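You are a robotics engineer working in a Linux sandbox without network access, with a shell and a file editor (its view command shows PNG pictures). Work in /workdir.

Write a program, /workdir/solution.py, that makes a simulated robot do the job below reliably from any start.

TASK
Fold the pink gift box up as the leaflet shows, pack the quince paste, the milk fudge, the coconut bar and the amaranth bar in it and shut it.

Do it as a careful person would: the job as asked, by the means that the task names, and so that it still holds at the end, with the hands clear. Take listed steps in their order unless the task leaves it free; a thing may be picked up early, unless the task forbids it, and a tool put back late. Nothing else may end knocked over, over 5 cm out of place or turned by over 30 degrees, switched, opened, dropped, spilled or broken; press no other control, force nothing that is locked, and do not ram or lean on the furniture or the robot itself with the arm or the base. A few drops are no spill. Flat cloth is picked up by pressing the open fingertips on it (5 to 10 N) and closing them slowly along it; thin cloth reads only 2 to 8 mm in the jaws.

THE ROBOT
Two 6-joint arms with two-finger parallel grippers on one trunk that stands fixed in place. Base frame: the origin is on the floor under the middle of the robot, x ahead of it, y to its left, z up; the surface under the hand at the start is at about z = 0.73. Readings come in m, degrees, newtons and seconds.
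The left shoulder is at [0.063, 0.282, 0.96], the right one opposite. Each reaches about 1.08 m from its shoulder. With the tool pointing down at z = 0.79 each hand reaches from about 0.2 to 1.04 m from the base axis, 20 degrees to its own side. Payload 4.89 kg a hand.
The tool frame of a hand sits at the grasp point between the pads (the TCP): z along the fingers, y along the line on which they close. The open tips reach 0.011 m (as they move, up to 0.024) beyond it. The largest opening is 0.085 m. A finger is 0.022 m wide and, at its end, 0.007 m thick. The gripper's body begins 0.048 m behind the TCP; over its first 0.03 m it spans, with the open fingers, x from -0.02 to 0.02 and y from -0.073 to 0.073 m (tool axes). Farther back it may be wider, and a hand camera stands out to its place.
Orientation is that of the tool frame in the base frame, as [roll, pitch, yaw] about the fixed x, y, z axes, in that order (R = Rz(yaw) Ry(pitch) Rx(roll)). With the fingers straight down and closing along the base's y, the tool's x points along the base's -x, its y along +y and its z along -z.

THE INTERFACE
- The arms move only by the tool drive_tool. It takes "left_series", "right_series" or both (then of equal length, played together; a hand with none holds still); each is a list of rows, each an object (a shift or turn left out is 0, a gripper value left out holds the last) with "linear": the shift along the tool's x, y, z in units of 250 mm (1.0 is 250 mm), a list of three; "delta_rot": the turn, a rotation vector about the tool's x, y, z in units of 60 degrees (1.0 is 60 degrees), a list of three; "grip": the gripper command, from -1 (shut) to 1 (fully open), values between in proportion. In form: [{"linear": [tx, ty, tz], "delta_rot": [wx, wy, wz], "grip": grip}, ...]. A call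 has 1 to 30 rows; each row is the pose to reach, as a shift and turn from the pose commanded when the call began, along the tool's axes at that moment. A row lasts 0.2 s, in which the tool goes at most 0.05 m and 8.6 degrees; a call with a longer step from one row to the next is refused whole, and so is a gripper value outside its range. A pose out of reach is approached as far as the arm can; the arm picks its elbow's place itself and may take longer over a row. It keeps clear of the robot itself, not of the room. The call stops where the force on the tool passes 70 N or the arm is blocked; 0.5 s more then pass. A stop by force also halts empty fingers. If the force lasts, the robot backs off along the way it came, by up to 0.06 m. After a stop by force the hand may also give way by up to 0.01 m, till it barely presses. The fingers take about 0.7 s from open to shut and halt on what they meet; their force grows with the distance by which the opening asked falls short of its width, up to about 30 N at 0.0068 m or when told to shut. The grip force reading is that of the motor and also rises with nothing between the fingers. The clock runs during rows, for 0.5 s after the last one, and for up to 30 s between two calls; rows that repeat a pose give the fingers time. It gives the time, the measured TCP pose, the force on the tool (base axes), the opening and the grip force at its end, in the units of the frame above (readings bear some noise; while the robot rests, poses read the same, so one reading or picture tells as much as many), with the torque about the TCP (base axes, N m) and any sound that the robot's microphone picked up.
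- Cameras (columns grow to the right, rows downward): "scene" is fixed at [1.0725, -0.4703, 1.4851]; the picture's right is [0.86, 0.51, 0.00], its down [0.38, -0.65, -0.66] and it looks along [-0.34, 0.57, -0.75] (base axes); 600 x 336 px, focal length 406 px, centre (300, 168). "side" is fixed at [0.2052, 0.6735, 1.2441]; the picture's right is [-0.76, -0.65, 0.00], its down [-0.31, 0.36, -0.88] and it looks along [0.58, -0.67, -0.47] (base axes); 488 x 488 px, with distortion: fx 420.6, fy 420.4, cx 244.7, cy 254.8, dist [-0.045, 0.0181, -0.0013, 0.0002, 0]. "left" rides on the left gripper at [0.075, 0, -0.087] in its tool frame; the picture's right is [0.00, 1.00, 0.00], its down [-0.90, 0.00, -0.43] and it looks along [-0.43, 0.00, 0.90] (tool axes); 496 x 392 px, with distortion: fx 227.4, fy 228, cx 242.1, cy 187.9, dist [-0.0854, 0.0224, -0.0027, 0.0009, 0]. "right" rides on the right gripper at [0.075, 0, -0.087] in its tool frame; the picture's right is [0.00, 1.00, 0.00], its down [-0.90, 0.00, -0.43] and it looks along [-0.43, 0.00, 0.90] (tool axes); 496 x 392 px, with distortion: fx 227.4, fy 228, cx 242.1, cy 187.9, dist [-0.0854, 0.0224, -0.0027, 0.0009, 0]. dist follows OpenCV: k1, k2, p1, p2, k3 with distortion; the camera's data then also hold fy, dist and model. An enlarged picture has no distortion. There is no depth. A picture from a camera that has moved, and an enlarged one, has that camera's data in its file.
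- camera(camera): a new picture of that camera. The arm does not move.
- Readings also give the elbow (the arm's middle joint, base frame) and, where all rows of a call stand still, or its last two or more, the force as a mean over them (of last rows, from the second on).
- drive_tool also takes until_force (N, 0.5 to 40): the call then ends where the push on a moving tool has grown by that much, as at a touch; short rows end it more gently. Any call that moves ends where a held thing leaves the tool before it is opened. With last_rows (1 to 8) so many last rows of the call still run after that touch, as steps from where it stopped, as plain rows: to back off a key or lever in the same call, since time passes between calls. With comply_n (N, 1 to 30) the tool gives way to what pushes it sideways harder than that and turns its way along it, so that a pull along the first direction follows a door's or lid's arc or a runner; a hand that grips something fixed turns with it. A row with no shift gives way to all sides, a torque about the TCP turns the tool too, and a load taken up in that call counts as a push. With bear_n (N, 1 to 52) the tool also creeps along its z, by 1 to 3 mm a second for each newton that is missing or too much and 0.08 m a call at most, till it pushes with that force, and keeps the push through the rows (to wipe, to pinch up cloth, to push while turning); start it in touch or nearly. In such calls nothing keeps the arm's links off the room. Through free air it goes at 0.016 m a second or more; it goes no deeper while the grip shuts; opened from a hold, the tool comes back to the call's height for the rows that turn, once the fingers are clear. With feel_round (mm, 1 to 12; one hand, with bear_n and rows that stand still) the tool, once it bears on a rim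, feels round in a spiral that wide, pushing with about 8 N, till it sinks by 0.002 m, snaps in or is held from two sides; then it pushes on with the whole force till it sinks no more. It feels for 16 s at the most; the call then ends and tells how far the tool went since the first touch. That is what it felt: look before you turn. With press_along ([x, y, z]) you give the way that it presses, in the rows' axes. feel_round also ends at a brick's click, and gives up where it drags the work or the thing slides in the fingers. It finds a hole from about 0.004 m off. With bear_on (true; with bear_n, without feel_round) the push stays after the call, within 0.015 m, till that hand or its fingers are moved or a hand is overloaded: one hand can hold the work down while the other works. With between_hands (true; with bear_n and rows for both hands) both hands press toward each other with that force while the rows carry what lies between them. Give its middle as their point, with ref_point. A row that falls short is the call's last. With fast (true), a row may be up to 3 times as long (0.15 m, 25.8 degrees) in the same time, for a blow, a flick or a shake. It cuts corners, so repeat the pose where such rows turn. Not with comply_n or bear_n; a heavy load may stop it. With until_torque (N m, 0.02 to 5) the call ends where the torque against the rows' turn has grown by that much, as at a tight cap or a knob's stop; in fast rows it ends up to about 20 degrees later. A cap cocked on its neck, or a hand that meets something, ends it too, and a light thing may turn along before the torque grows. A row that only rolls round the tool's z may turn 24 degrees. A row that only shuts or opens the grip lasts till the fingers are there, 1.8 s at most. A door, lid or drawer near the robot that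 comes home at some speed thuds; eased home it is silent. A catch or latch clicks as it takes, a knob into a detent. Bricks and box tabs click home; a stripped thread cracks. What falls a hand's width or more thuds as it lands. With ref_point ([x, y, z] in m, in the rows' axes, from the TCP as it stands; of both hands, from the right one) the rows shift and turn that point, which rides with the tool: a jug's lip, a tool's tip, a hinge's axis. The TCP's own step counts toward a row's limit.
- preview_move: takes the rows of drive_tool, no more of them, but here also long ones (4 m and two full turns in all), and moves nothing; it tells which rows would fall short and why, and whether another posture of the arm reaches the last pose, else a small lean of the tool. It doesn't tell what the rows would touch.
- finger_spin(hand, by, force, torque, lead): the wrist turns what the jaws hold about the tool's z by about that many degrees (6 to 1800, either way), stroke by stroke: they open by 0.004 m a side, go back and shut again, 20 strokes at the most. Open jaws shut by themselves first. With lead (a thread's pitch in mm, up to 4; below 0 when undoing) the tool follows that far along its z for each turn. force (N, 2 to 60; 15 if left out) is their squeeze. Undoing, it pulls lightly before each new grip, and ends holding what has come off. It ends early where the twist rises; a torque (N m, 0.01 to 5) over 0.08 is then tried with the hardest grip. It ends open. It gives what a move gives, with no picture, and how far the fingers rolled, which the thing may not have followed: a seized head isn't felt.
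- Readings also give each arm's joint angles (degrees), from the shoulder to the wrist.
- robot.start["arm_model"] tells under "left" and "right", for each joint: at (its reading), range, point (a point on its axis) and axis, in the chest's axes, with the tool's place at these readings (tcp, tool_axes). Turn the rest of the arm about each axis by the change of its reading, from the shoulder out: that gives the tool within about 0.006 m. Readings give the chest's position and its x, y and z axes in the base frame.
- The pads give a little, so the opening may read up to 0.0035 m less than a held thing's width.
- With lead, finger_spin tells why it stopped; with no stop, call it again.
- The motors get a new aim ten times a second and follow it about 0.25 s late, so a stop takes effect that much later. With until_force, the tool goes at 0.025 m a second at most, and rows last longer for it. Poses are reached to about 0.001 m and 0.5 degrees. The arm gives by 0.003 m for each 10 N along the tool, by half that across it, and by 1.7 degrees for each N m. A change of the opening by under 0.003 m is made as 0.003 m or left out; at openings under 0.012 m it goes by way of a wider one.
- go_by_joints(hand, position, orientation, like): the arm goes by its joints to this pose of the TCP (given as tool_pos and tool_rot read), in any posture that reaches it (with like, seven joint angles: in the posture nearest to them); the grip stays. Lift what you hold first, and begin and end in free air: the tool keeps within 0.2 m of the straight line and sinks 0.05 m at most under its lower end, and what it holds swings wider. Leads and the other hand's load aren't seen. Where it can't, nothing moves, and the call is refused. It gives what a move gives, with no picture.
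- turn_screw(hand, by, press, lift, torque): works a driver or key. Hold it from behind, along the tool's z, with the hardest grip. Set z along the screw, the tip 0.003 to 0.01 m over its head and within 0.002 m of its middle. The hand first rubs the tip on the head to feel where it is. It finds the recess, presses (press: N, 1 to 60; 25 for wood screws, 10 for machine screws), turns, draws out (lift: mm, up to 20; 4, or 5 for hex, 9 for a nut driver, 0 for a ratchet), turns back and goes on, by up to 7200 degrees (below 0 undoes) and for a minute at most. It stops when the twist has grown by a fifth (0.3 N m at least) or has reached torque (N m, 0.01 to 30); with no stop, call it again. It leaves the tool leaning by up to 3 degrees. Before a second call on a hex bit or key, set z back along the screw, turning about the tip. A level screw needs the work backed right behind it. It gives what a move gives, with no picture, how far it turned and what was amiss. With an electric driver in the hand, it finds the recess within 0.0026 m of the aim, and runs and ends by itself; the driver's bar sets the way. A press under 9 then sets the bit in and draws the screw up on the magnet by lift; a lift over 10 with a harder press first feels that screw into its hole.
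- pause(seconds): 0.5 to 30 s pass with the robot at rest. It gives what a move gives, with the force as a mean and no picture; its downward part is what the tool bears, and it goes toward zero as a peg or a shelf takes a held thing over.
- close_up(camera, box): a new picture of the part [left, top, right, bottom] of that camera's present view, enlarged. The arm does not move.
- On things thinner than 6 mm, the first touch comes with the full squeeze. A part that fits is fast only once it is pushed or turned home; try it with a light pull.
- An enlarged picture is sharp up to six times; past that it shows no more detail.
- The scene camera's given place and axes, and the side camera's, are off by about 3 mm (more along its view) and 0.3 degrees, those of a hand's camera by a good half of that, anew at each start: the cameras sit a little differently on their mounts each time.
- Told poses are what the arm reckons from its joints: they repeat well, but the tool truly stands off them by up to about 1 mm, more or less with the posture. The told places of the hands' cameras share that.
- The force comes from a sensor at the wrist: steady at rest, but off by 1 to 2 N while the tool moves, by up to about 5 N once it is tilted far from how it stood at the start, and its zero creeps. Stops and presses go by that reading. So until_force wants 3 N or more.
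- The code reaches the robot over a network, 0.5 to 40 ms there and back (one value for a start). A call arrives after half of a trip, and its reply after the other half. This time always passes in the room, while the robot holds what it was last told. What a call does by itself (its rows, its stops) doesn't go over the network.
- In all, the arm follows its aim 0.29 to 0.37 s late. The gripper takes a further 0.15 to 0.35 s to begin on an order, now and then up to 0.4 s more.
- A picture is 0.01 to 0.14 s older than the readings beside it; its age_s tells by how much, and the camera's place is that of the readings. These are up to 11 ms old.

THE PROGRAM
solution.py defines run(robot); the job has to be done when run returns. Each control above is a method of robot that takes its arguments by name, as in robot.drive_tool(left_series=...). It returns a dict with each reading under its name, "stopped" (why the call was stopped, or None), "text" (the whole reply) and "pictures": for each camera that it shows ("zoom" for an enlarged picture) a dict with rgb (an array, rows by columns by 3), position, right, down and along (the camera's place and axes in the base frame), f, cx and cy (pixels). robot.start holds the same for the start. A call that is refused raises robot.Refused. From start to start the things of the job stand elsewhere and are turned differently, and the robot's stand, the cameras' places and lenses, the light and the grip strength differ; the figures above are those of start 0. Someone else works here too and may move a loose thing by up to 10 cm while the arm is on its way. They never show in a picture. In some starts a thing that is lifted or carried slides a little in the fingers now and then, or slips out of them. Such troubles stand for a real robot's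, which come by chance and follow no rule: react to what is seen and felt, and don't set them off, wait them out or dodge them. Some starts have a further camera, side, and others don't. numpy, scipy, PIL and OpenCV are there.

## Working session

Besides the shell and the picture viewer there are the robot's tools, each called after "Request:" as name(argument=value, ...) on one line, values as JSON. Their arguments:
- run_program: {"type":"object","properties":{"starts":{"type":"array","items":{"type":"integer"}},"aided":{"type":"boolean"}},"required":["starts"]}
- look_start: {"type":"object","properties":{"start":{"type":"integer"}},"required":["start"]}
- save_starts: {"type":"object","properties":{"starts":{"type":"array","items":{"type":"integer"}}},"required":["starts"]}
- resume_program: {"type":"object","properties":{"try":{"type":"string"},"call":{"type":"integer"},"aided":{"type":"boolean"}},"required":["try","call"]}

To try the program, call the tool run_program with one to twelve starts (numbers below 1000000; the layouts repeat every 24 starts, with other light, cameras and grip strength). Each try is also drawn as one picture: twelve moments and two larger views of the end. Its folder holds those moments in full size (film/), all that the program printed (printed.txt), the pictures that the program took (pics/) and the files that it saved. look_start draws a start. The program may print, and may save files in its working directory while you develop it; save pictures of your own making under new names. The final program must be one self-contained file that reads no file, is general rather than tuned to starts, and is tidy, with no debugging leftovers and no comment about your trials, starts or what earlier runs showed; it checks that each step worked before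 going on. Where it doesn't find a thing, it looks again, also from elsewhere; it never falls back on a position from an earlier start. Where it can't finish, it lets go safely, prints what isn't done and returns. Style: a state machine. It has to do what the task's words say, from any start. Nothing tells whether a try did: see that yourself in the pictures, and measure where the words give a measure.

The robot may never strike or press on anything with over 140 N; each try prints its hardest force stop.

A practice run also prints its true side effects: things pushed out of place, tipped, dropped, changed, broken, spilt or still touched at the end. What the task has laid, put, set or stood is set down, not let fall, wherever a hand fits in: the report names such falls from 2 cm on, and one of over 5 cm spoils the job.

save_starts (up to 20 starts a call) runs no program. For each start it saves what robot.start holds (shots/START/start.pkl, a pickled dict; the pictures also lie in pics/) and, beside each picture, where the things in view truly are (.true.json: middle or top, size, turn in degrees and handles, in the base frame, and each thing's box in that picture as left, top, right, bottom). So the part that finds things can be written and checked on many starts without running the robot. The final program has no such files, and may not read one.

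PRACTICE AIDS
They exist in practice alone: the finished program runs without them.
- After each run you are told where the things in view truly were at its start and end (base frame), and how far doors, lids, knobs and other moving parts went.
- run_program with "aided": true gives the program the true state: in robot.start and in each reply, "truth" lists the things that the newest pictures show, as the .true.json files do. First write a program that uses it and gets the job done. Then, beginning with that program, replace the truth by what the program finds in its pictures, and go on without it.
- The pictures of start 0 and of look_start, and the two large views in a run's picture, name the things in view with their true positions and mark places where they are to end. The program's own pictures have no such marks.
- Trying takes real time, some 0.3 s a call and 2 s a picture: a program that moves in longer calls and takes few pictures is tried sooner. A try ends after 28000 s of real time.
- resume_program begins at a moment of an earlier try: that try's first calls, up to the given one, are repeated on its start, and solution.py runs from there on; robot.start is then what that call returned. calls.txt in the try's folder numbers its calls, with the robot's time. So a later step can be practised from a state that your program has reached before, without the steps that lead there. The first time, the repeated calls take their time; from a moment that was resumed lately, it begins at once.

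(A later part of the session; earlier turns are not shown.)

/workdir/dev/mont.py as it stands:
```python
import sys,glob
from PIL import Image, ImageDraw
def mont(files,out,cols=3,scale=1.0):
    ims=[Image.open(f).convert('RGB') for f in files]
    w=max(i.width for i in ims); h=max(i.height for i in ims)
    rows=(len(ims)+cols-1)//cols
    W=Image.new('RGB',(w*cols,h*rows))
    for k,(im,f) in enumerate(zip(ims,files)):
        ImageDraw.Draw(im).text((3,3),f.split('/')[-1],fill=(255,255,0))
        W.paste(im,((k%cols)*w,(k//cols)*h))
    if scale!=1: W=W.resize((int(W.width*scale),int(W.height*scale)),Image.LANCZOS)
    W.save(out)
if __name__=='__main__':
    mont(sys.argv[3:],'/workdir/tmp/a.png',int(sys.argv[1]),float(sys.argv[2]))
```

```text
truly, at the end (base frame, m): pink gift box middle [0.681, 0.057, 0.731], turned -90.0 degrees; quince paste middle [0.7, 0.099, 0.741], turned 91.0 degrees; pink gift box inside top [0.685, 0.057, 0.732], turned -90.0 degrees; milk fudge middle [0.7, 0.021, 0.741], turned -90.0 degrees; coconut bar middle [0.659, 0.015, 0.741], turned -91.0 degrees; amaranth bar middle [0.659, 0.093, 0.741], turned -90.0 degrees; pink gift box left wall top middle [0.682, 0.141, 0.783], turned to 92.1 degrees (shut 90.0, open 0.0); pink gift box right wall top middle [0.681, -0.027, 0.783], turned to 90.3 degrees (shut 90.0, open 0.0); pink gift box left back ear middle [0.711, 0.141, 0.755], turned to 89.5 degrees (shut 90.0, open 0.0); pink gift box left outer wall middle [0.682, 0.143, 0.757], turned to 89.5 degrees (shut 90.0, open 0.0); pink gift box left lid wing middle [0.68, 0.135, 0.762], turned to 87.9 degrees (shut 90.0, open 0.0); pink gift box left inner wall middle [0.682, 0.138, 0.757], turned to 88.0 degrees (shut 90.0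, open 0.0); pink gift box right outer wall middle [0.681, -0.029, 0.757], turned to 89.5 degrees (shut 90.0, open 0.0); pink gift box right lid wing middle [0.68, -0.021, 0.762], turned to 88.8 degrees (shut 90.0, open 0.0); pink gift box left front ear middle [0.651, 0.141, 0.756], turned to 89.5 degrees (shut 90.0, open 0.0); pink gift box right inner wall middle [0.681, -0.024, 0.757], turned to 88.9 degrees (shut 90.0, open 0.0)
truly, parts that move: pink gift box left front ear turns from 90 (shut) to 0 (open) degrees: -0 at the start, -27.7 to 160.2 on the way, 89.5 at the end; pink gift box right inner wall turns from 90 (shut) to 0 (open) degrees: 0 at the start, 0 to 103.7 on the way, 88.9 at the end; pink gift box front wall turns from 90 (shut) to 0 (open) degrees: 0 at the start, 0 to 149.8 on the way, 89.1 at the end; pink gift box right wall top turns from 90 (shut) to 0 (open) degrees: 0 at the start, -0.1 to 103 on the way, 90.3 at the end; pink gift box right back ear turns from 90 (shut) to 0 (open) degrees: 0 at the start, -27.7 to 148.6 on the way, 89.5 at the end; pink gift box left wall top turns from 90 (shut) to 0 (open) degrees: 0 at the start, -0.1 to 102.7 on the way, 92.1 at the end; pink gift box left outer wall turns from 90 (shut) to 0 (open) degrees: -0 at the start, -0 to 90.5 on the way, 89.5 at the end; pink gift box right outer wall turns from 90 (shut) to 0 (open) degrees: -0 at the start, -0 to 90.5 on the way, 89.5 at the end

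start 242: the program ran to its end; ended at 637 s after 369 calls; force stops 0; side effects: none; picture: runs/141_start242/film.png
truly, at the start (base frame, m): pink gift box middle [0.726, 0.099, 0.731], turned -85.0 degrees; quince paste middle [0.64, 0.437, 0.739], turned -162.0 degrees; pink gift box inside top [0.73, 0.1, 0.732], turned -85.0 degrees; milk fudge middle [0.842, -0.101, 0.739], turned 135.0 degrees; coconut bar middle [0.682, -0.167, 0.739], turned -63.0 degrees; amaranth bar middle [0.825, 0.292, 0.739], turned -125.0 degrees; brass wing nut middle [0.79, 0.497, 0.83], turned -90.0 degrees; pink gift box left inner wall middle [0.713, 0.267, 0.731], turned to 0.0 degrees (shut 90.0, open 0.0); pink gift box left wall top middle [0.715, 0.239, 0.731], turned to 0.0 degrees (shut 90.0, open 0.0); pink gift box left outer wall middle [0.717, 0.211, 0.731], turned to -0.0 degrees (shut 90.0, open 0.0); pink gift box left front ear middle [0.64, 0.199, 0.731], turned to -0.0 degrees (shut 90.0, open 0.0); mill bridge middle [0.79, 0.561, 0.819], turned -90.0 degrees; pink gift box left back ear middle [0.795, 0.212, 0.731], turned to 0.0 degrees (shut 90.0, open 0.0); new grinding disc middle [0.87, 0.421, 0.742], turned -90.0 degrees; brass wing nut middle [0.79, 0.625, 0.83], turned -90.0 degrees; pink gift box left lid wing middle [0.878, 0.208, 0.731], turned to 0.0 degrees (shut 90.0, open 0.0)
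truly, at the end (base frame, m): pink gift box middle [0.635, 0.119, 0.731], turned -90.0 degrees; quince paste middle [0.658, 0.16, 0.741], turned -90.0 degrees; pink gift box inside top [0.639, 0.119, 0.732], turned -90.0 degrees; milk fudge middle [0.66, 0.083, 0.741], turned 90.0 degrees; coconut bar middle [0.618, 0.078, 0.741], turned -91.0 degrees; amaranth bar middle [0.618, 0.155, 0.741], turned -90.0 degrees; pink gift box left wall top middle [0.635, 0.203, 0.783], turned to 91.5 degrees (shut 90.0, open 0.0); pink gift box right wall top middle [0.636, 0.035, 0.783], turned to 90.9 degrees (shut 90.0, open 0.0); pink gift box left back ear middle [0.664, 0.203, 0.755], turned to 89.5 degrees (shut 90.0, open 0.0); pink gift box left outer wall middle [0.635, 0.205, 0.757], turned to 89.5 degrees (shut 90.0, open 0.0); pink gift box left lid wing middle [0.633, 0.197, 0.763], turned to 87.9 degrees (shut 90.0, open 0.0); pink gift box left inner wall middle [0.635, 0.2, 0.757], turned to 88.6 degrees (shut 90.0, open 0.0); brass wing nut middle [0.79, 0.497, 0.83], turned -90.0 degrees; pink gift box left front ear middle [0.604, 0.202, 0.756], turned to 89.5 degrees (shut 90.0, open 0.0); pink gift box right lid wing middle [0.634, 0.041, 0.763], turned to 87.8 degrees (shut 90.0, open 0.0); pink gift box right outer wall middle [0.636, 0.033, 0.757], turned to 89.5 degrees (shut 90.0, open 0.0)
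truly, parts that move: pink gift box left inner wall turns from 90 (shut) to 0 (open) degrees: 0 at the start, 0 to 105.6 on the way, 88.6 at the end; pink gift box left wall top turns from 90 (shut) to 0 (open) degrees: 0 at the start, -0.1 to 96.2 on the way, 91.5 at the end; pink gift box left outer wall turns from 90 (shut) to 0 (open) degrees: -0 at the start, -0 to 90.5 on the way, 89.5 at the end; pink gift box left front ear turns from 90 (shut) to 0 (open) degrees: -0 at the start, -27.7 to 160.5 on the way, 89.5 at the end; pink gift box left back ear turns from 90 (shut) to 0 (open) degrees: 0 at the start, -27.7 to 153.7 on the way, 89.5 at the end; pink gift box left lid wing turns from 90 (shut) to 0 (open) degrees: 0 at the start, 0 to 145.1 on the way, 87.9 at the end; pink gift box right outer wall turns from 90 (shut) to 0 (open) degrees: -0 at the start, -0 to 90.5 on the way, 89.5 at the end; pink gift box right wall top turns from 90 (shut) to 0 (open) degrees: 0 at the start, -0.1 to 103.2 on the way, 90.9 at the end
PARK: the amaranth bar is not where it was

start 243: the program ran to its end; ended at 654 s after 375 calls; force stops 0; side effects: none; picture: runs/141_start243/film.png
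truly, at the start (base frame, m): pink gift box middle [0.699, -0.019, 0.731], turned -123.0 degrees; quince paste middle [0.63, 0.257, 0.739], turned -114.0 degrees; pink gift box inside top [0.702, -0.021, 0.732], turned -123.0 degrees; milk fudge middle [0.847, -0.208, 0.741], turned 121.0 degrees; coconut bar middle [0.697, -0.297, 0.739], turned -145.0 degrees; amaranth bar middle [0.713, 0.277, 0.739], turned -76.0 degrees; brass wing nut middle [0.74, 0.397, 0.83], turned -90.0 degrees; pink gift box left front ear middle [0.692, 0.113, 0.731], turned to -0.0 degrees (shut 90.0, open 0.0); pink gift box right inner wall middle [0.607, -0.16, 0.731], turned to -0.0 degrees (shut 90.0, open 0.0); pink gift box front wall middle [0.633, 0.024, 0.731], turned to 0.0 degrees (shut 90.0, open 0.0); pink gift box right wall top middle [0.623, -0.137, 0.731], turned to -0.0 degrees (shut 90.0, open 0.0); pink gift box right back ear middle [0.706, -0.151, 0.731], turned to 0.0 degrees (shut 90.0, open 0.0); pink gift box right outer wall middle [0.638, -0.113, 0.731], turned to 0.0 degrees (shut 90.0, open 0.0); pink gift box left outer wall middle [0.76, 0.075, 0.731], turned to -0.0 degrees (shut 90.0, open 0.0); pink gift box left wall top middle [0.776, 0.098, 0.731], turned to -0.0 degrees (shut 90.0, open 0.0); mill bridge middle [0.74, 0.461, 0.819], turned -90.0 degrees
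truly, at the end (base frame, m): pink gift box middle [0.584, -0.023, 0.731], turned -90.0 degrees; quince paste middle [0.605, 0.019, 0.741], turned -91.0 degrees; pink gift box inside top [0.588, -0.023, 0.732], turned -90.0 degrees; milk fudge middle [0.604, -0.057, 0.741], turned 91.0 degrees; coconut bar middle [0.564, -0.063, 0.741], turned -90.0 degrees; amaranth bar middle [0.564, 0.014, 0.741], turned -90.0 degrees; pink gift box right wall top middle [0.583, -0.107, 0.783], turned to 90.1 degrees (shut 90.0, open 0.0); pink gift box left wall top middle [0.584, 0.061, 0.783], turned to 91.0 degrees (shut 90.0, open 0.0); pink gift box right back ear middle [0.613, -0.107, 0.755], turned to 89.5 degrees (shut 90.0, open 0.0); pink gift box right outer wall middle [0.583, -0.109, 0.757], turned to 89.5 degrees (shut 90.0, open 0.0); pink gift box right lid wing middle [0.582, -0.101, 0.763], turned to 88.8 degrees (shut 90.0, open 0.0); pink gift box right inner wall middle [0.583, -0.104, 0.757], turned to 89.1 degrees (shut 90.0, open 0.0); pink gift box right front ear middle [0.553, -0.107, 0.756], turned to 89.5 degrees (shut 90.0, open 0.0); pink gift box left outer wall middle [0.584, 0.063, 0.757], turned to 89.5 degrees (shut 90.0, open 0.0); pink gift box left lid wing middle [0.582, 0.055, 0.763], turned to 87.7 degrees (shut 90.0, open 0.0); pink gift box left inner wall middle [0.584, 0.058, 0.757], turned to 89.3 degrees (shut 90.0, open 0.0)
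truly, parts that move: pink gift box left front ear turns from 90 (shut) to 0 (open) degrees: -0 at the start, -27.8 to 158.3 on the way, 89.5 at the end; pink gift box right inner wall turns from 90 (shut) to 0 (open) degrees: -0 at the start, -0 to 105.5 on the way, 89.1 at the end; pink gift box front wall turns from 90 (shut) to 0 (open) degrees: 0 at the start, 0 to 150.2 on the way, 89.2 at the end; pink gift box right wall top turns from 90 (shut) to 0 (open) degrees: -0 at the start, -0.1 to 102.1 on the way, 90.1 at the end; pink gift box right back ear turns from 90 (shut) to 0 (open) degrees: 0 at the start, -27.7 to 151 on the way, 89.5 at the end; pink gift box right outer wall turns from 90 (shut) to 0 (open) degrees: 0 at the start, 0 to 90.5 on the way, 89.5 at the end; pink gift box left outer wall turns from 90 (shut) to 0 (open) degrees: -0 at the start, -0 to 90.5 on the way, 89.5 at the end; pink gift box left wall top turns from 90 (shut) to 0 (open) degrees: -0 at the start, -0.1 to 103.1 on the way, 91 at the end
PACK: the quince paste is not where it was

start 244: the program ran to its end; ended at 606 s after 343 calls; force stops 0; side effects: none; picture: runs/141_start244/film.png
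truly, at the start (base frame, m): pink gift box middle [0.788, 0.139, 0.731], turned -97.0 degrees; quince paste middle [0.665, 0.399, 0.739], turned -25.0 degrees; pink gift box inside top [0.792, 0.139, 0.732], turned -97.0 degrees; milk fudge middle [0.954, -0.118, 0.739], turned -83.0 degrees; coconut bar middle [0.779, -0.192, 0.739], turned 164.0 degrees; amaranth bar middle [0.951, 0.309, 0.739], turned 177.0 degrees; pink gift box left front ear middle [0.724, 0.255, 0.731], turned to -0.0 degrees (shut 90.0, open 0.0); pink gift box front wall middle [0.709, 0.149, 0.731], turned to 0.0 degrees (shut 90.0, open 0.0); pink gift box right inner wall middle [0.767, -0.027, 0.731], turned to 0.0 degrees (shut 90.0, open 0.0); pink gift box left wall top middle [0.805, 0.279, 0.731], turned to 0.0 degrees (shut 90.0, open 0.0); pink gift box left inner wall middle [0.809, 0.306, 0.731], turned to 0.0 degrees (shut 90.0, open 0.0); pink gift box right front ear middle [0.697, 0.043, 0.731], turned to -0.0 degrees (shut 90.0, open 0.0); pink gift box left outer wall middle [0.802, 0.251, 0.731], turned to -0.0 degrees (shut 90.0, open 0.0); pink gift box right wall top middle [0.77, 0.0, 0.731], turned to 0.0 degrees (shut 90.0, open 0.0); brass wing nut middle [0.84, 0.497, 0.83], turned -90.0 degrees; pink gift box right outer wall middle [0.774, 0.028, 0.731], turned to -0.0 degrees (shut 90.0, open 0.0)
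truly, at the end (base frame, m): pink gift box middle [0.681, 0.079, 0.731], turned -90.0 degrees; quince paste middle [0.702, 0.12, 0.741], turned -90.0 degrees; pink gift box inside top [0.685, 0.079, 0.732], turned -90.0 degrees; milk fudge middle [0.702, 0.043, 0.741], turned -90.0 degrees; coconut bar middle [0.662, 0.038, 0.741], turned 89.0 degrees; amaranth bar middle [0.664, 0.115, 0.741], turned -90.0 degrees; pink gift box left wall top middle [0.682, 0.163, 0.783], turned to 94.5 degrees (shut 90.0, open 0.0); pink gift box right wall top middle [0.681, -0.005, 0.783], turned to 88.0 degrees (shut 90.0, open 0.0); pink gift box left back ear middle [0.712, 0.162, 0.755], turned to 89.5 degrees (shut 90.0, open 0.0); pink gift box left outer wall middle [0.682, 0.165, 0.757], turned to 89.5 degrees (shut 90.0, open 0.0); pink gift box left lid wing middle [0.68, 0.157, 0.763], turned to 87.8 degrees (shut 90.0, open 0.0); pink gift box left inner wall middle [0.682, 0.16, 0.757], turned to 85.6 degrees (shut 90.0, open 0.0); pink gift box right lid wing middle [0.679, 0.001, 0.763], turned to 87.7 degrees (shut 90.0, open 0.0); pink gift box right outer wall middle [0.681, -0.007, 0.757], turned to 89.5 degrees (shut 90.0, open 0.0); pink gift box left front ear middle [0.651, 0.163, 0.756], turned to 89.5 degrees (shut 90.0, open 0.0); pink gift box right inner wall middle [0.681, -0.002, 0.758], turned to 92.3 degrees (shut 90.0, open 0.0)
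truly, parts that move: pink gift box left front ear turns from 90 (shut) to 0 (open) degrees: -0 at the start, -25.6 to 160 on the way, 89.5 at the end; pink gift box front wall turns from 90 (shut) to 0 (open) degrees: 0 at the start, 0 to 148.3 on the way, 89.2 at the end; pink gift box right inner wall turns from 90 (shut) to 0 (open) degrees: 0 at the start, 0 to 102 on the way, 92.3 at the end; pink gift box left wall top turns from 90 (shut) to 0 (open) degrees: 0 at the start, -0.1 to 101.3 on the way, 94.5 at the end; pink gift box left inner wall turns from 90 (shut) to 0 (open) degrees: 0 at the start, 0 to 108.4 on the way, 85.6 at the end; pink gift box right front ear turns from 90 (shut) to 0 (open) degrees: -0 at the start, -25.6 to 156.8 on the way, 89.5 at the end; pink gift box left outer wall turns from 90 (shut) to 0 (open) degrees: -0 at the start, -0 to 90.5 on the way, 89.5 at the end; pink gift box right wall top turns from 90 (shut) to 0 (open) degrees: 0 at the start, -0.1 to 103.2 on the way, 88 at the end
PARK: the milk fudge is not where it was

start 245: the program ran to its end; ended at 705 s after 404 calls; force stops 0; side effects: none; picture: runs/141_start245/film.png
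truly, at the start (base frame, m): pink gift box middle [0.775, -0.019, 0.731], turned -19.0 degrees; quince paste middle [0.715, 0.254, 0.739], turned -161.0 degrees; pink gift box inside top [0.777, -0.015, 0.732], turned -19.0 degrees; milk fudge middle [0.873, -0.306, 0.739], turned -121.0 degrees; coconut bar middle [0.775, -0.295, 0.739], turned -9.0 degrees; amaranth bar middle [0.665, 0.177, 0.739], turned -53.0 degrees; brass wing nut middle [0.84, 0.347, 0.83], turned -90.0 degrees; mill bridge middle [0.84, 0.411, 0.819], turned -90.0 degrees; pink gift box left lid wing middle [0.736, 0.164, 0.731], turned to 0.0 degrees (shut 90.0, open 0.0); brass wing nut middle [0.84, 0.475, 0.83], turned -90.0 degrees; pink gift box left front ear middle [0.649, -0.057, 0.731], turned to -0.0 degrees (shut 90.0, open 0.0); pink gift box tuck flap middle [0.852, 0.202, 0.731], turned to -0.0 degrees (shut 90.0, open 0.0); pink gift box left back ear middle [0.7, 0.09, 0.731], turned to 0.0 degrees (shut 90.0, open 0.0); pink gift box lid middle [0.827, 0.131, 0.731], turned to -0.0 degrees (shut 90.0, open 0.0); new grinding disc middle [0.92, 0.271, 0.742], turned -90.0 degrees; pink gift box front wall middle [0.749, -0.093, 0.731], turned to 0.0 degrees (shut 90.0, open 0.0)
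truly, at the end (base frame, m): pink gift box middle [0.683, -0.073, 0.731], turned -90.0 degrees; quince paste middle [0.704, -0.033, 0.741], turned -89.0 degrees; pink gift box inside top [0.687, -0.073, 0.732], turned -90.0 degrees; milk fudge middle [0.704, -0.109, 0.741], turned -90.0 degrees; coconut bar middle [0.661, -0.113, 0.741], turned -91.0 degrees; amaranth bar middle [0.663, -0.036, 0.741], turned -90.0 degrees; pink gift box right wall top middle [0.683, -0.157, 0.783], turned to 90.8 degrees (shut 90.0, open 0.0); pink gift box left wall top middle [0.683, 0.011, 0.783], turned to 87.9 degrees (shut 90.0, open 0.0); pink gift box right back ear middle [0.713, -0.157, 0.755], turned to 89.5 degrees (shut 90.0, open 0.0); pink gift box right outer wall middle [0.683, -0.159, 0.757], turned to 89.5 degrees (shut 90.0, open 0.0); pink gift box right lid wing middle [0.681, -0.151, 0.763], turned to 87.8 degrees (shut 90.0, open 0.0); pink gift box right inner wall middle [0.683, -0.154, 0.757], turned to 89.3 degrees (shut 90.0, open 0.0); pink gift box left lid wing middle [0.681, 0.005, 0.763], turned to 87.7 degrees (shut 90.0, open 0.0); pink gift box right front ear middle [0.652, -0.157, 0.756], turned to 89.5 degrees (shut 90.0, open 0.0); pink gift box left outer wall middle [0.683, 0.013, 0.757], turned to 89.5 degrees (shut 90.0, open 0.0); pink gift box left inner wall middle [0.683, 0.008, 0.758], turned to 92.3 degrees (shut 90.0, open 0.0)
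truly, parts that move: pink gift box left lid wing turns from 90 (shut) to 0 (open) degrees: 0 at the start, 0 to 141.7 on the way, 87.7 at the end; pink gift box left front ear turns from 90 (shut) to 0 (open) degrees: -0 at the start, -27.7 to 158.8 on the way, 89.5 at the end; pink gift box tuck flap turns from 90 (shut) to 0 (open) degrees: -0 at the start, -0 to 108.8 on the way, 90.1 at the end; pink gift box left back ear turns from 90 (shut) to 0 (open) degrees: 0 at the start, -27.7 to 150.4 on the way, 89.5 at the end; pink gift box lid turns from 90 (shut) to 0 (open) degrees: -0 at the start, -36.2 to 89.4 on the way, 89.4 at the end; pink gift box front wall turns from 90 (shut) to 0 (open) degrees: 0 at the start, 0 to 149.8 on the way, 89.1 at the end; pink gift box right front ear turns from 90 (shut) to 0 (open) degrees: -0 at the start, -27.7 to 159.7 on the way, 89.5 at the end; pink gift box back wall turns from 90 (shut) to 0 (open) degrees: -0 at the start, -0.6 to 150 on the way, 91.3 at the end
PARK: the milk fudge is not where it was

start 246: the program ran to its end; ended at 615 s after 366 calls; force stops 0; side effects: none; picture: runs/141_start246/film.png
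truly, at the start (base frame, m): pink gift box middle [0.755, 0.004, 0.731], turned -50.0 degrees; quince paste middle [0.638, 0.294, 0.739], turned 103.0 degrees; pink gift box inside top [0.759, 0.007, 0.732], turned -50.0 degrees; milk fudge middle [0.842, -0.253, 0.739], turned -48.0 degrees; coconut bar middle [0.652, -0.302, 0.739], turned 71.0 degrees; amaranth bar middle [0.723, 0.294, 0.739], turned 87.0 degrees; pink gift box left inner wall middle [0.648, 0.133, 0.731], turned to 0.0 degrees (shut 90.0, open 0.0); pink gift box left wall top middle [0.666, 0.112, 0.731], turned to 0.0 degrees (shut 90.0, open 0.0); pink gift box right front ear middle [0.764, -0.128, 0.731], turned to -0.0 degrees (shut 90.0, open 0.0); pink gift box left front ear middle [0.627, 0.036, 0.731], turned to -0.0 degrees (shut 90.0, open 0.0); pink gift box left outer wall middle [0.684, 0.09, 0.731], turned to -0.0 degrees (shut 90.0, open 0.0); pink gift box front wall middle [0.695, -0.047, 0.731], turned to 0.0 degrees (shut 90.0, open 0.0); pink gift box left back ear middle [0.747, 0.136, 0.731], turned to 0.0 degrees (shut 90.0, open 0.0); pink gift box right outer wall middle [0.827, -0.082, 0.731], turned to -0.0 degrees (shut 90.0, open 0.0); brass wing nut middle [0.79, 0.397, 0.83], turned -90.0 degrees; pink gift box right wall top middle [0.845, -0.104, 0.731], turned to 0.0 degrees (shut 90.0, open 0.0)
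truly, at the end (base frame, m): pink gift box middle [0.635, -0.021, 0.731], turned -90.0 degrees; quince paste middle [0.657, 0.018, 0.741], turned 89.0 degrees; pink gift box inside top [0.639, -0.021, 0.732], turned -90.0 degrees; milk fudge middle [0.656, -0.058, 0.741], turned -90.0 degrees; coconut bar middle [0.616, -0.062, 0.741], turned 89.0 degrees; amaranth bar middle [0.617, 0.015, 0.741], turned 89.0 degrees; pink gift box right wall top middle [0.634, -0.105, 0.783], turned to 89.5 degrees (shut 90.0, open 0.0); pink gift box left wall top middle [0.635, 0.062, 0.783], turned to 92.1 degrees (shut 90.0, open 0.0); pink gift box right back ear middle [0.664, -0.105, 0.755], turned to 89.5 degrees (shut 90.0, open 0.0); pink gift box right outer wall middle [0.634, -0.107, 0.757], turned to 89.5 degrees (shut 90.0, open 0.0); pink gift box right lid wing middle [0.633, -0.1, 0.764], turned to 87.8 degrees (shut 90.0, open 0.0); pink gift box right inner wall middle [0.634, -0.103, 0.758], turned to 90.6 degrees (shut 90.0, open 0.0); pink gift box left lid wing middle [0.634, 0.057, 0.764], turned to 87.7 degrees (shut 90.0, open 0.0); pink gift box left outer wall middle [0.635, 0.065, 0.757], turned to 89.5 degrees (shut 90.0, open 0.0); pink gift box right front ear middle [0.604, -0.105, 0.756], turned to 89.5 degrees (shut 90.0, open 0.0); pink gift box left inner wall middle [0.635, 0.06, 0.757], turned to 88.2 degrees (shut 90.0, open 0.0)
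truly, parts that move: pink gift box left inner wall turns from 90 (shut) to 0 (open) degrees: 0 at the start, 0 to 108.6 on the way, 88.2 at the end; pink gift box left wall top turns from 90 (shut) to 0 (open) degrees: 0 at the start, -0.1 to 102.9 on the way, 92.1 at the end; pink gift box right front ear turns from 90 (shut) to 0 (open) degrees: -0 at the start, -27.7 to 159.1 on the way, 89.5 at the end; pink gift box left front ear turns from 90 (shut) to 0 (open) degrees: -0 at the start, -27.7 to 162.9 on the way, 89.5 at the end; pink gift box left outer wall turns from 90 (shut) to 0 (open) degrees: -0 at the start, -0 to 90.5 on the way, 89.5 at the end; pink gift box front wall turns from 90 (shut) to 0 (open) degrees: 0 at the start, 0 to 149.4 on the way, 89.2 at the end; pink gift box left back ear turns from 90 (shut) to 0 (open) degrees: 0 at the start, -27.7 to 148.4 on the way, 89.5 at the end; pink gift box right outer wall turns from 90 (shut) to 0 (open) degrees: -0 at the start, -0 to 90.4 on the way, 89.5 at the end
PACK: the coconut bar is not where it was

start 247: the program ran to its end; ended at 718 s after 425 calls; force stops 0; side effects: none; picture: runs/141_start247/film.png
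truly, at the start (base frame, m): pink gift box middle [0.775, -0.052, 0.731], turned -98.0 degrees; quince paste middle [0.608, 0.176, 0.739], turned 96.0 degrees; pink gift box inside top [0.779, -0.052, 0.732], turned -98.0 degrees; milk fudge middle [0.85, -0.25, 0.739], turned -138.0 degrees; coconut bar middle [0.983, -0.207, 0.739], turned 64.0 degrees; amaranth bar middle [0.685, 0.267, 0.739], turned 85.0 degrees; brass wing nut middle [0.79, 0.397, 0.83], turned -90.0 degrees; mill bridge middle [0.79, 0.461, 0.819], turned -90.0 degrees; pink gift box right front ear middle [0.683, -0.146, 0.731], turned to -0.0 degrees (shut 90.0, open 0.0); brass wing nut middle [0.79, 0.525, 0.83], turned -90.0 degrees; pink gift box right inner wall middle [0.751, -0.218, 0.731], turned to 0.0 degrees (shut 90.0, open 0.0); pink gift box right wall top middle [0.755, -0.191, 0.731], turned to 0.0 degrees (shut 90.0, open 0.0); pink gift box right outer wall middle [0.759, -0.163, 0.731], turned to -0.0 degrees (shut 90.0, open 0.0); pink gift box left front ear middle [0.714, 0.065, 0.731], turned to -0.0 degrees (shut 90.0, open 0.0); pink gift box left inner wall middle [0.8, 0.114, 0.731], turned to 0.0 degrees (shut 90.0, open 0.0); pink gift box front wall middle [0.697, -0.04, 0.731], turned to 0.0 degrees (shut 90.0, open 0.0)
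truly, at the end (base frame, m): pink gift box middle [0.636, -0.002, 0.731], turned -89.0 degrees; quince paste middle [0.657, 0.04, 0.741], turned 91.0 degrees; pink gift box inside top [0.64, -0.002, 0.732], turned -89.0 degrees; milk fudge middle [0.659, -0.037, 0.741], turned 92.0 degrees; coconut bar middle [0.616, -0.043, 0.741], turned 91.0 degrees; amaranth bar middle [0.616, 0.035, 0.741], turned 92.0 degrees; pink gift box right wall top middle [0.637, -0.086, 0.783], turned to 90.4 degrees (shut 90.0, open 0.0); pink gift box left wall top middle [0.635, 0.082, 0.783], turned to 90.8 degrees (shut 90.0, open 0.0); pink gift box right back ear middle [0.667, -0.085, 0.755], turned to 89.5 degrees (shut 90.0, open 0.0); pink gift box right outer wall middle [0.637, -0.088, 0.757], turned to 89.5 degrees (shut 90.0, open 0.0); pink gift box right lid wing middle [0.636, -0.08, 0.763], turned to 87.8 degrees (shut 90.0, open 0.0); pink gift box right inner wall middle [0.637, -0.083, 0.757], turned to 89.7 degrees (shut 90.0, open 0.0); pink gift box right front ear middle [0.607, -0.086, 0.756], turned to 89.5 degrees (shut 90.0, open 0.0); pink gift box left lid wing middle [0.633, 0.076, 0.763], turned to 88.1 degrees (shut 90.0, open 0.0); pink gift box left outer wall middle [0.635, 0.084, 0.757], turned to 89.5 degrees (shut 90.0, open 0.0); pink gift box left inner wall middle [0.635, 0.079, 0.757], turned to 89.0 degrees (shut 90.0, open 0.0)
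truly, parts that move: pink gift box right front ear turns from 90 (shut) to 0 (open) degrees: -0 at the start, -27.7 to 161.4 on the way, 89.5 at the end; pink gift box right inner wall turns from 90 (shut) to 0 (open) degrees: 0 at the start, 0 to 108.7 on the way, 89.7 at the end; pink gift box right wall top turns from 90 (shut) to 0 (open) degrees: 0 at the start, -0.1 to 102.5 on the way, 90.4 at the end; pink gift box right outer wall turns from 90 (shut) to 0 (open) degrees: -0 at the start, -0 to 90.5 on the way, 89.5 at the end; pink gift box left front ear turns from 90 (shut) to 0 (open) degrees: -0 at the start, -27.7 to 159.4 on the way, 89.5 at the end; pink gift box left inner wall turns from 90 (shut) to 0 (open) degrees: 0 at the start, 0 to 107.7 on the way, 89 at the end; pink gift box front wall turns from 90 (shut) to 0 (open) degrees: 0 at the start, 0 to 150 on the way, 89.2 at the end; pink gift box left outer wall turns from 90 (shut) to 0 (open) degrees: -0 at the start, -0 to 90.5 on the way, 89.5 at the end
PACK: the sweet has slipped out of the fingers
```

```bash
cd /workdir && python3 dev/mont.py 4 0.5 $(for s in $(seq 236 247); do ls runs/141_start$s/pics/*.png | sort | tail -1; done) && for s in $(seq 236 247); do echo -n "$s: "; cat runs/141_start$s/printed.txt | tr '\n' ';'; echo; done; md5sum solution.py final_v2.py runs/141_start247/solution.py
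```

```text
236: 
237: PACK: the sweet has slipped out of the fingers;
238: 
239: 
240: 
241: 
242: PARK: the amaranth bar is not where it was;
243: PACK: the quince paste is not where it was;
244: PARK: the milk fudge is not where it was;
245: PARK: the milk fudge is not where it was;
246: PACK: the coconut bar is not where it was;
247: PACK: the sweet has slipped out of the fingers;
e924188bc36f3075da4bc4dadbb547c8  solution.py
e924188bc36f3075da4bc4dadbb547c8  final_v2.py
e924188bc36f3075da4bc4dadbb547c8  runs/141_start247/solution.py
```

View /workdir/tmp/a.png

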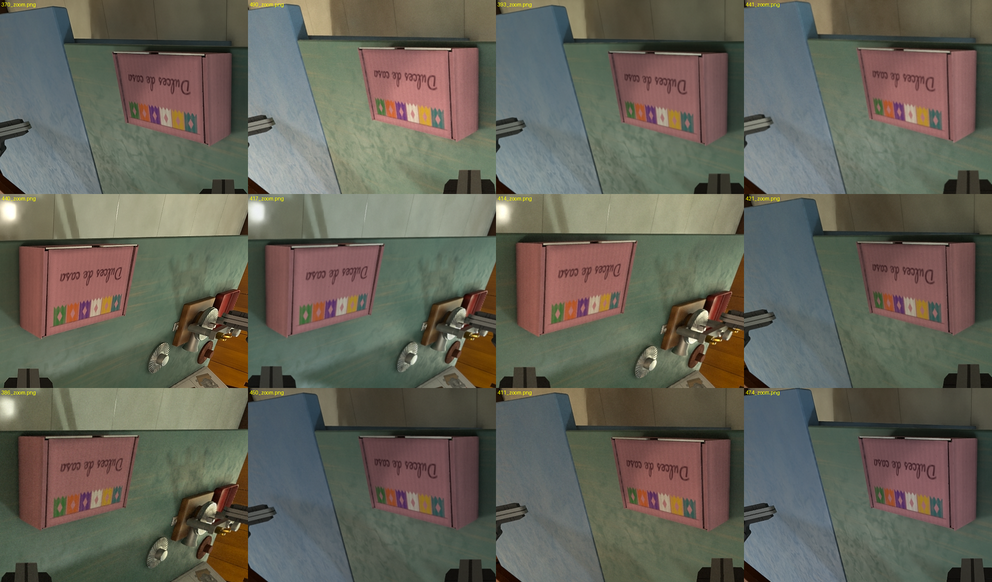

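View /workdir/runs/141_start246/film.png

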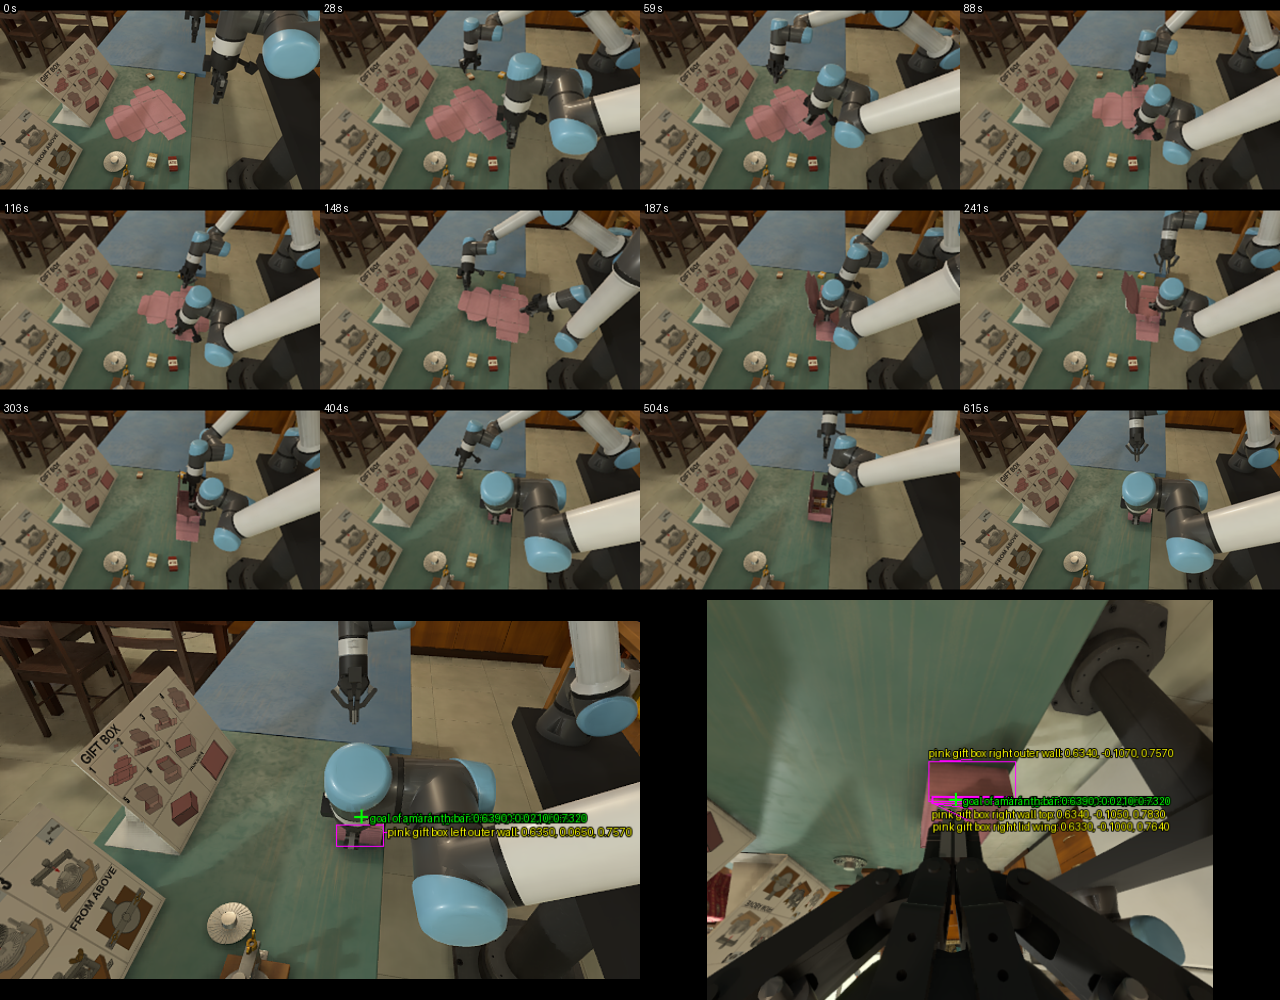

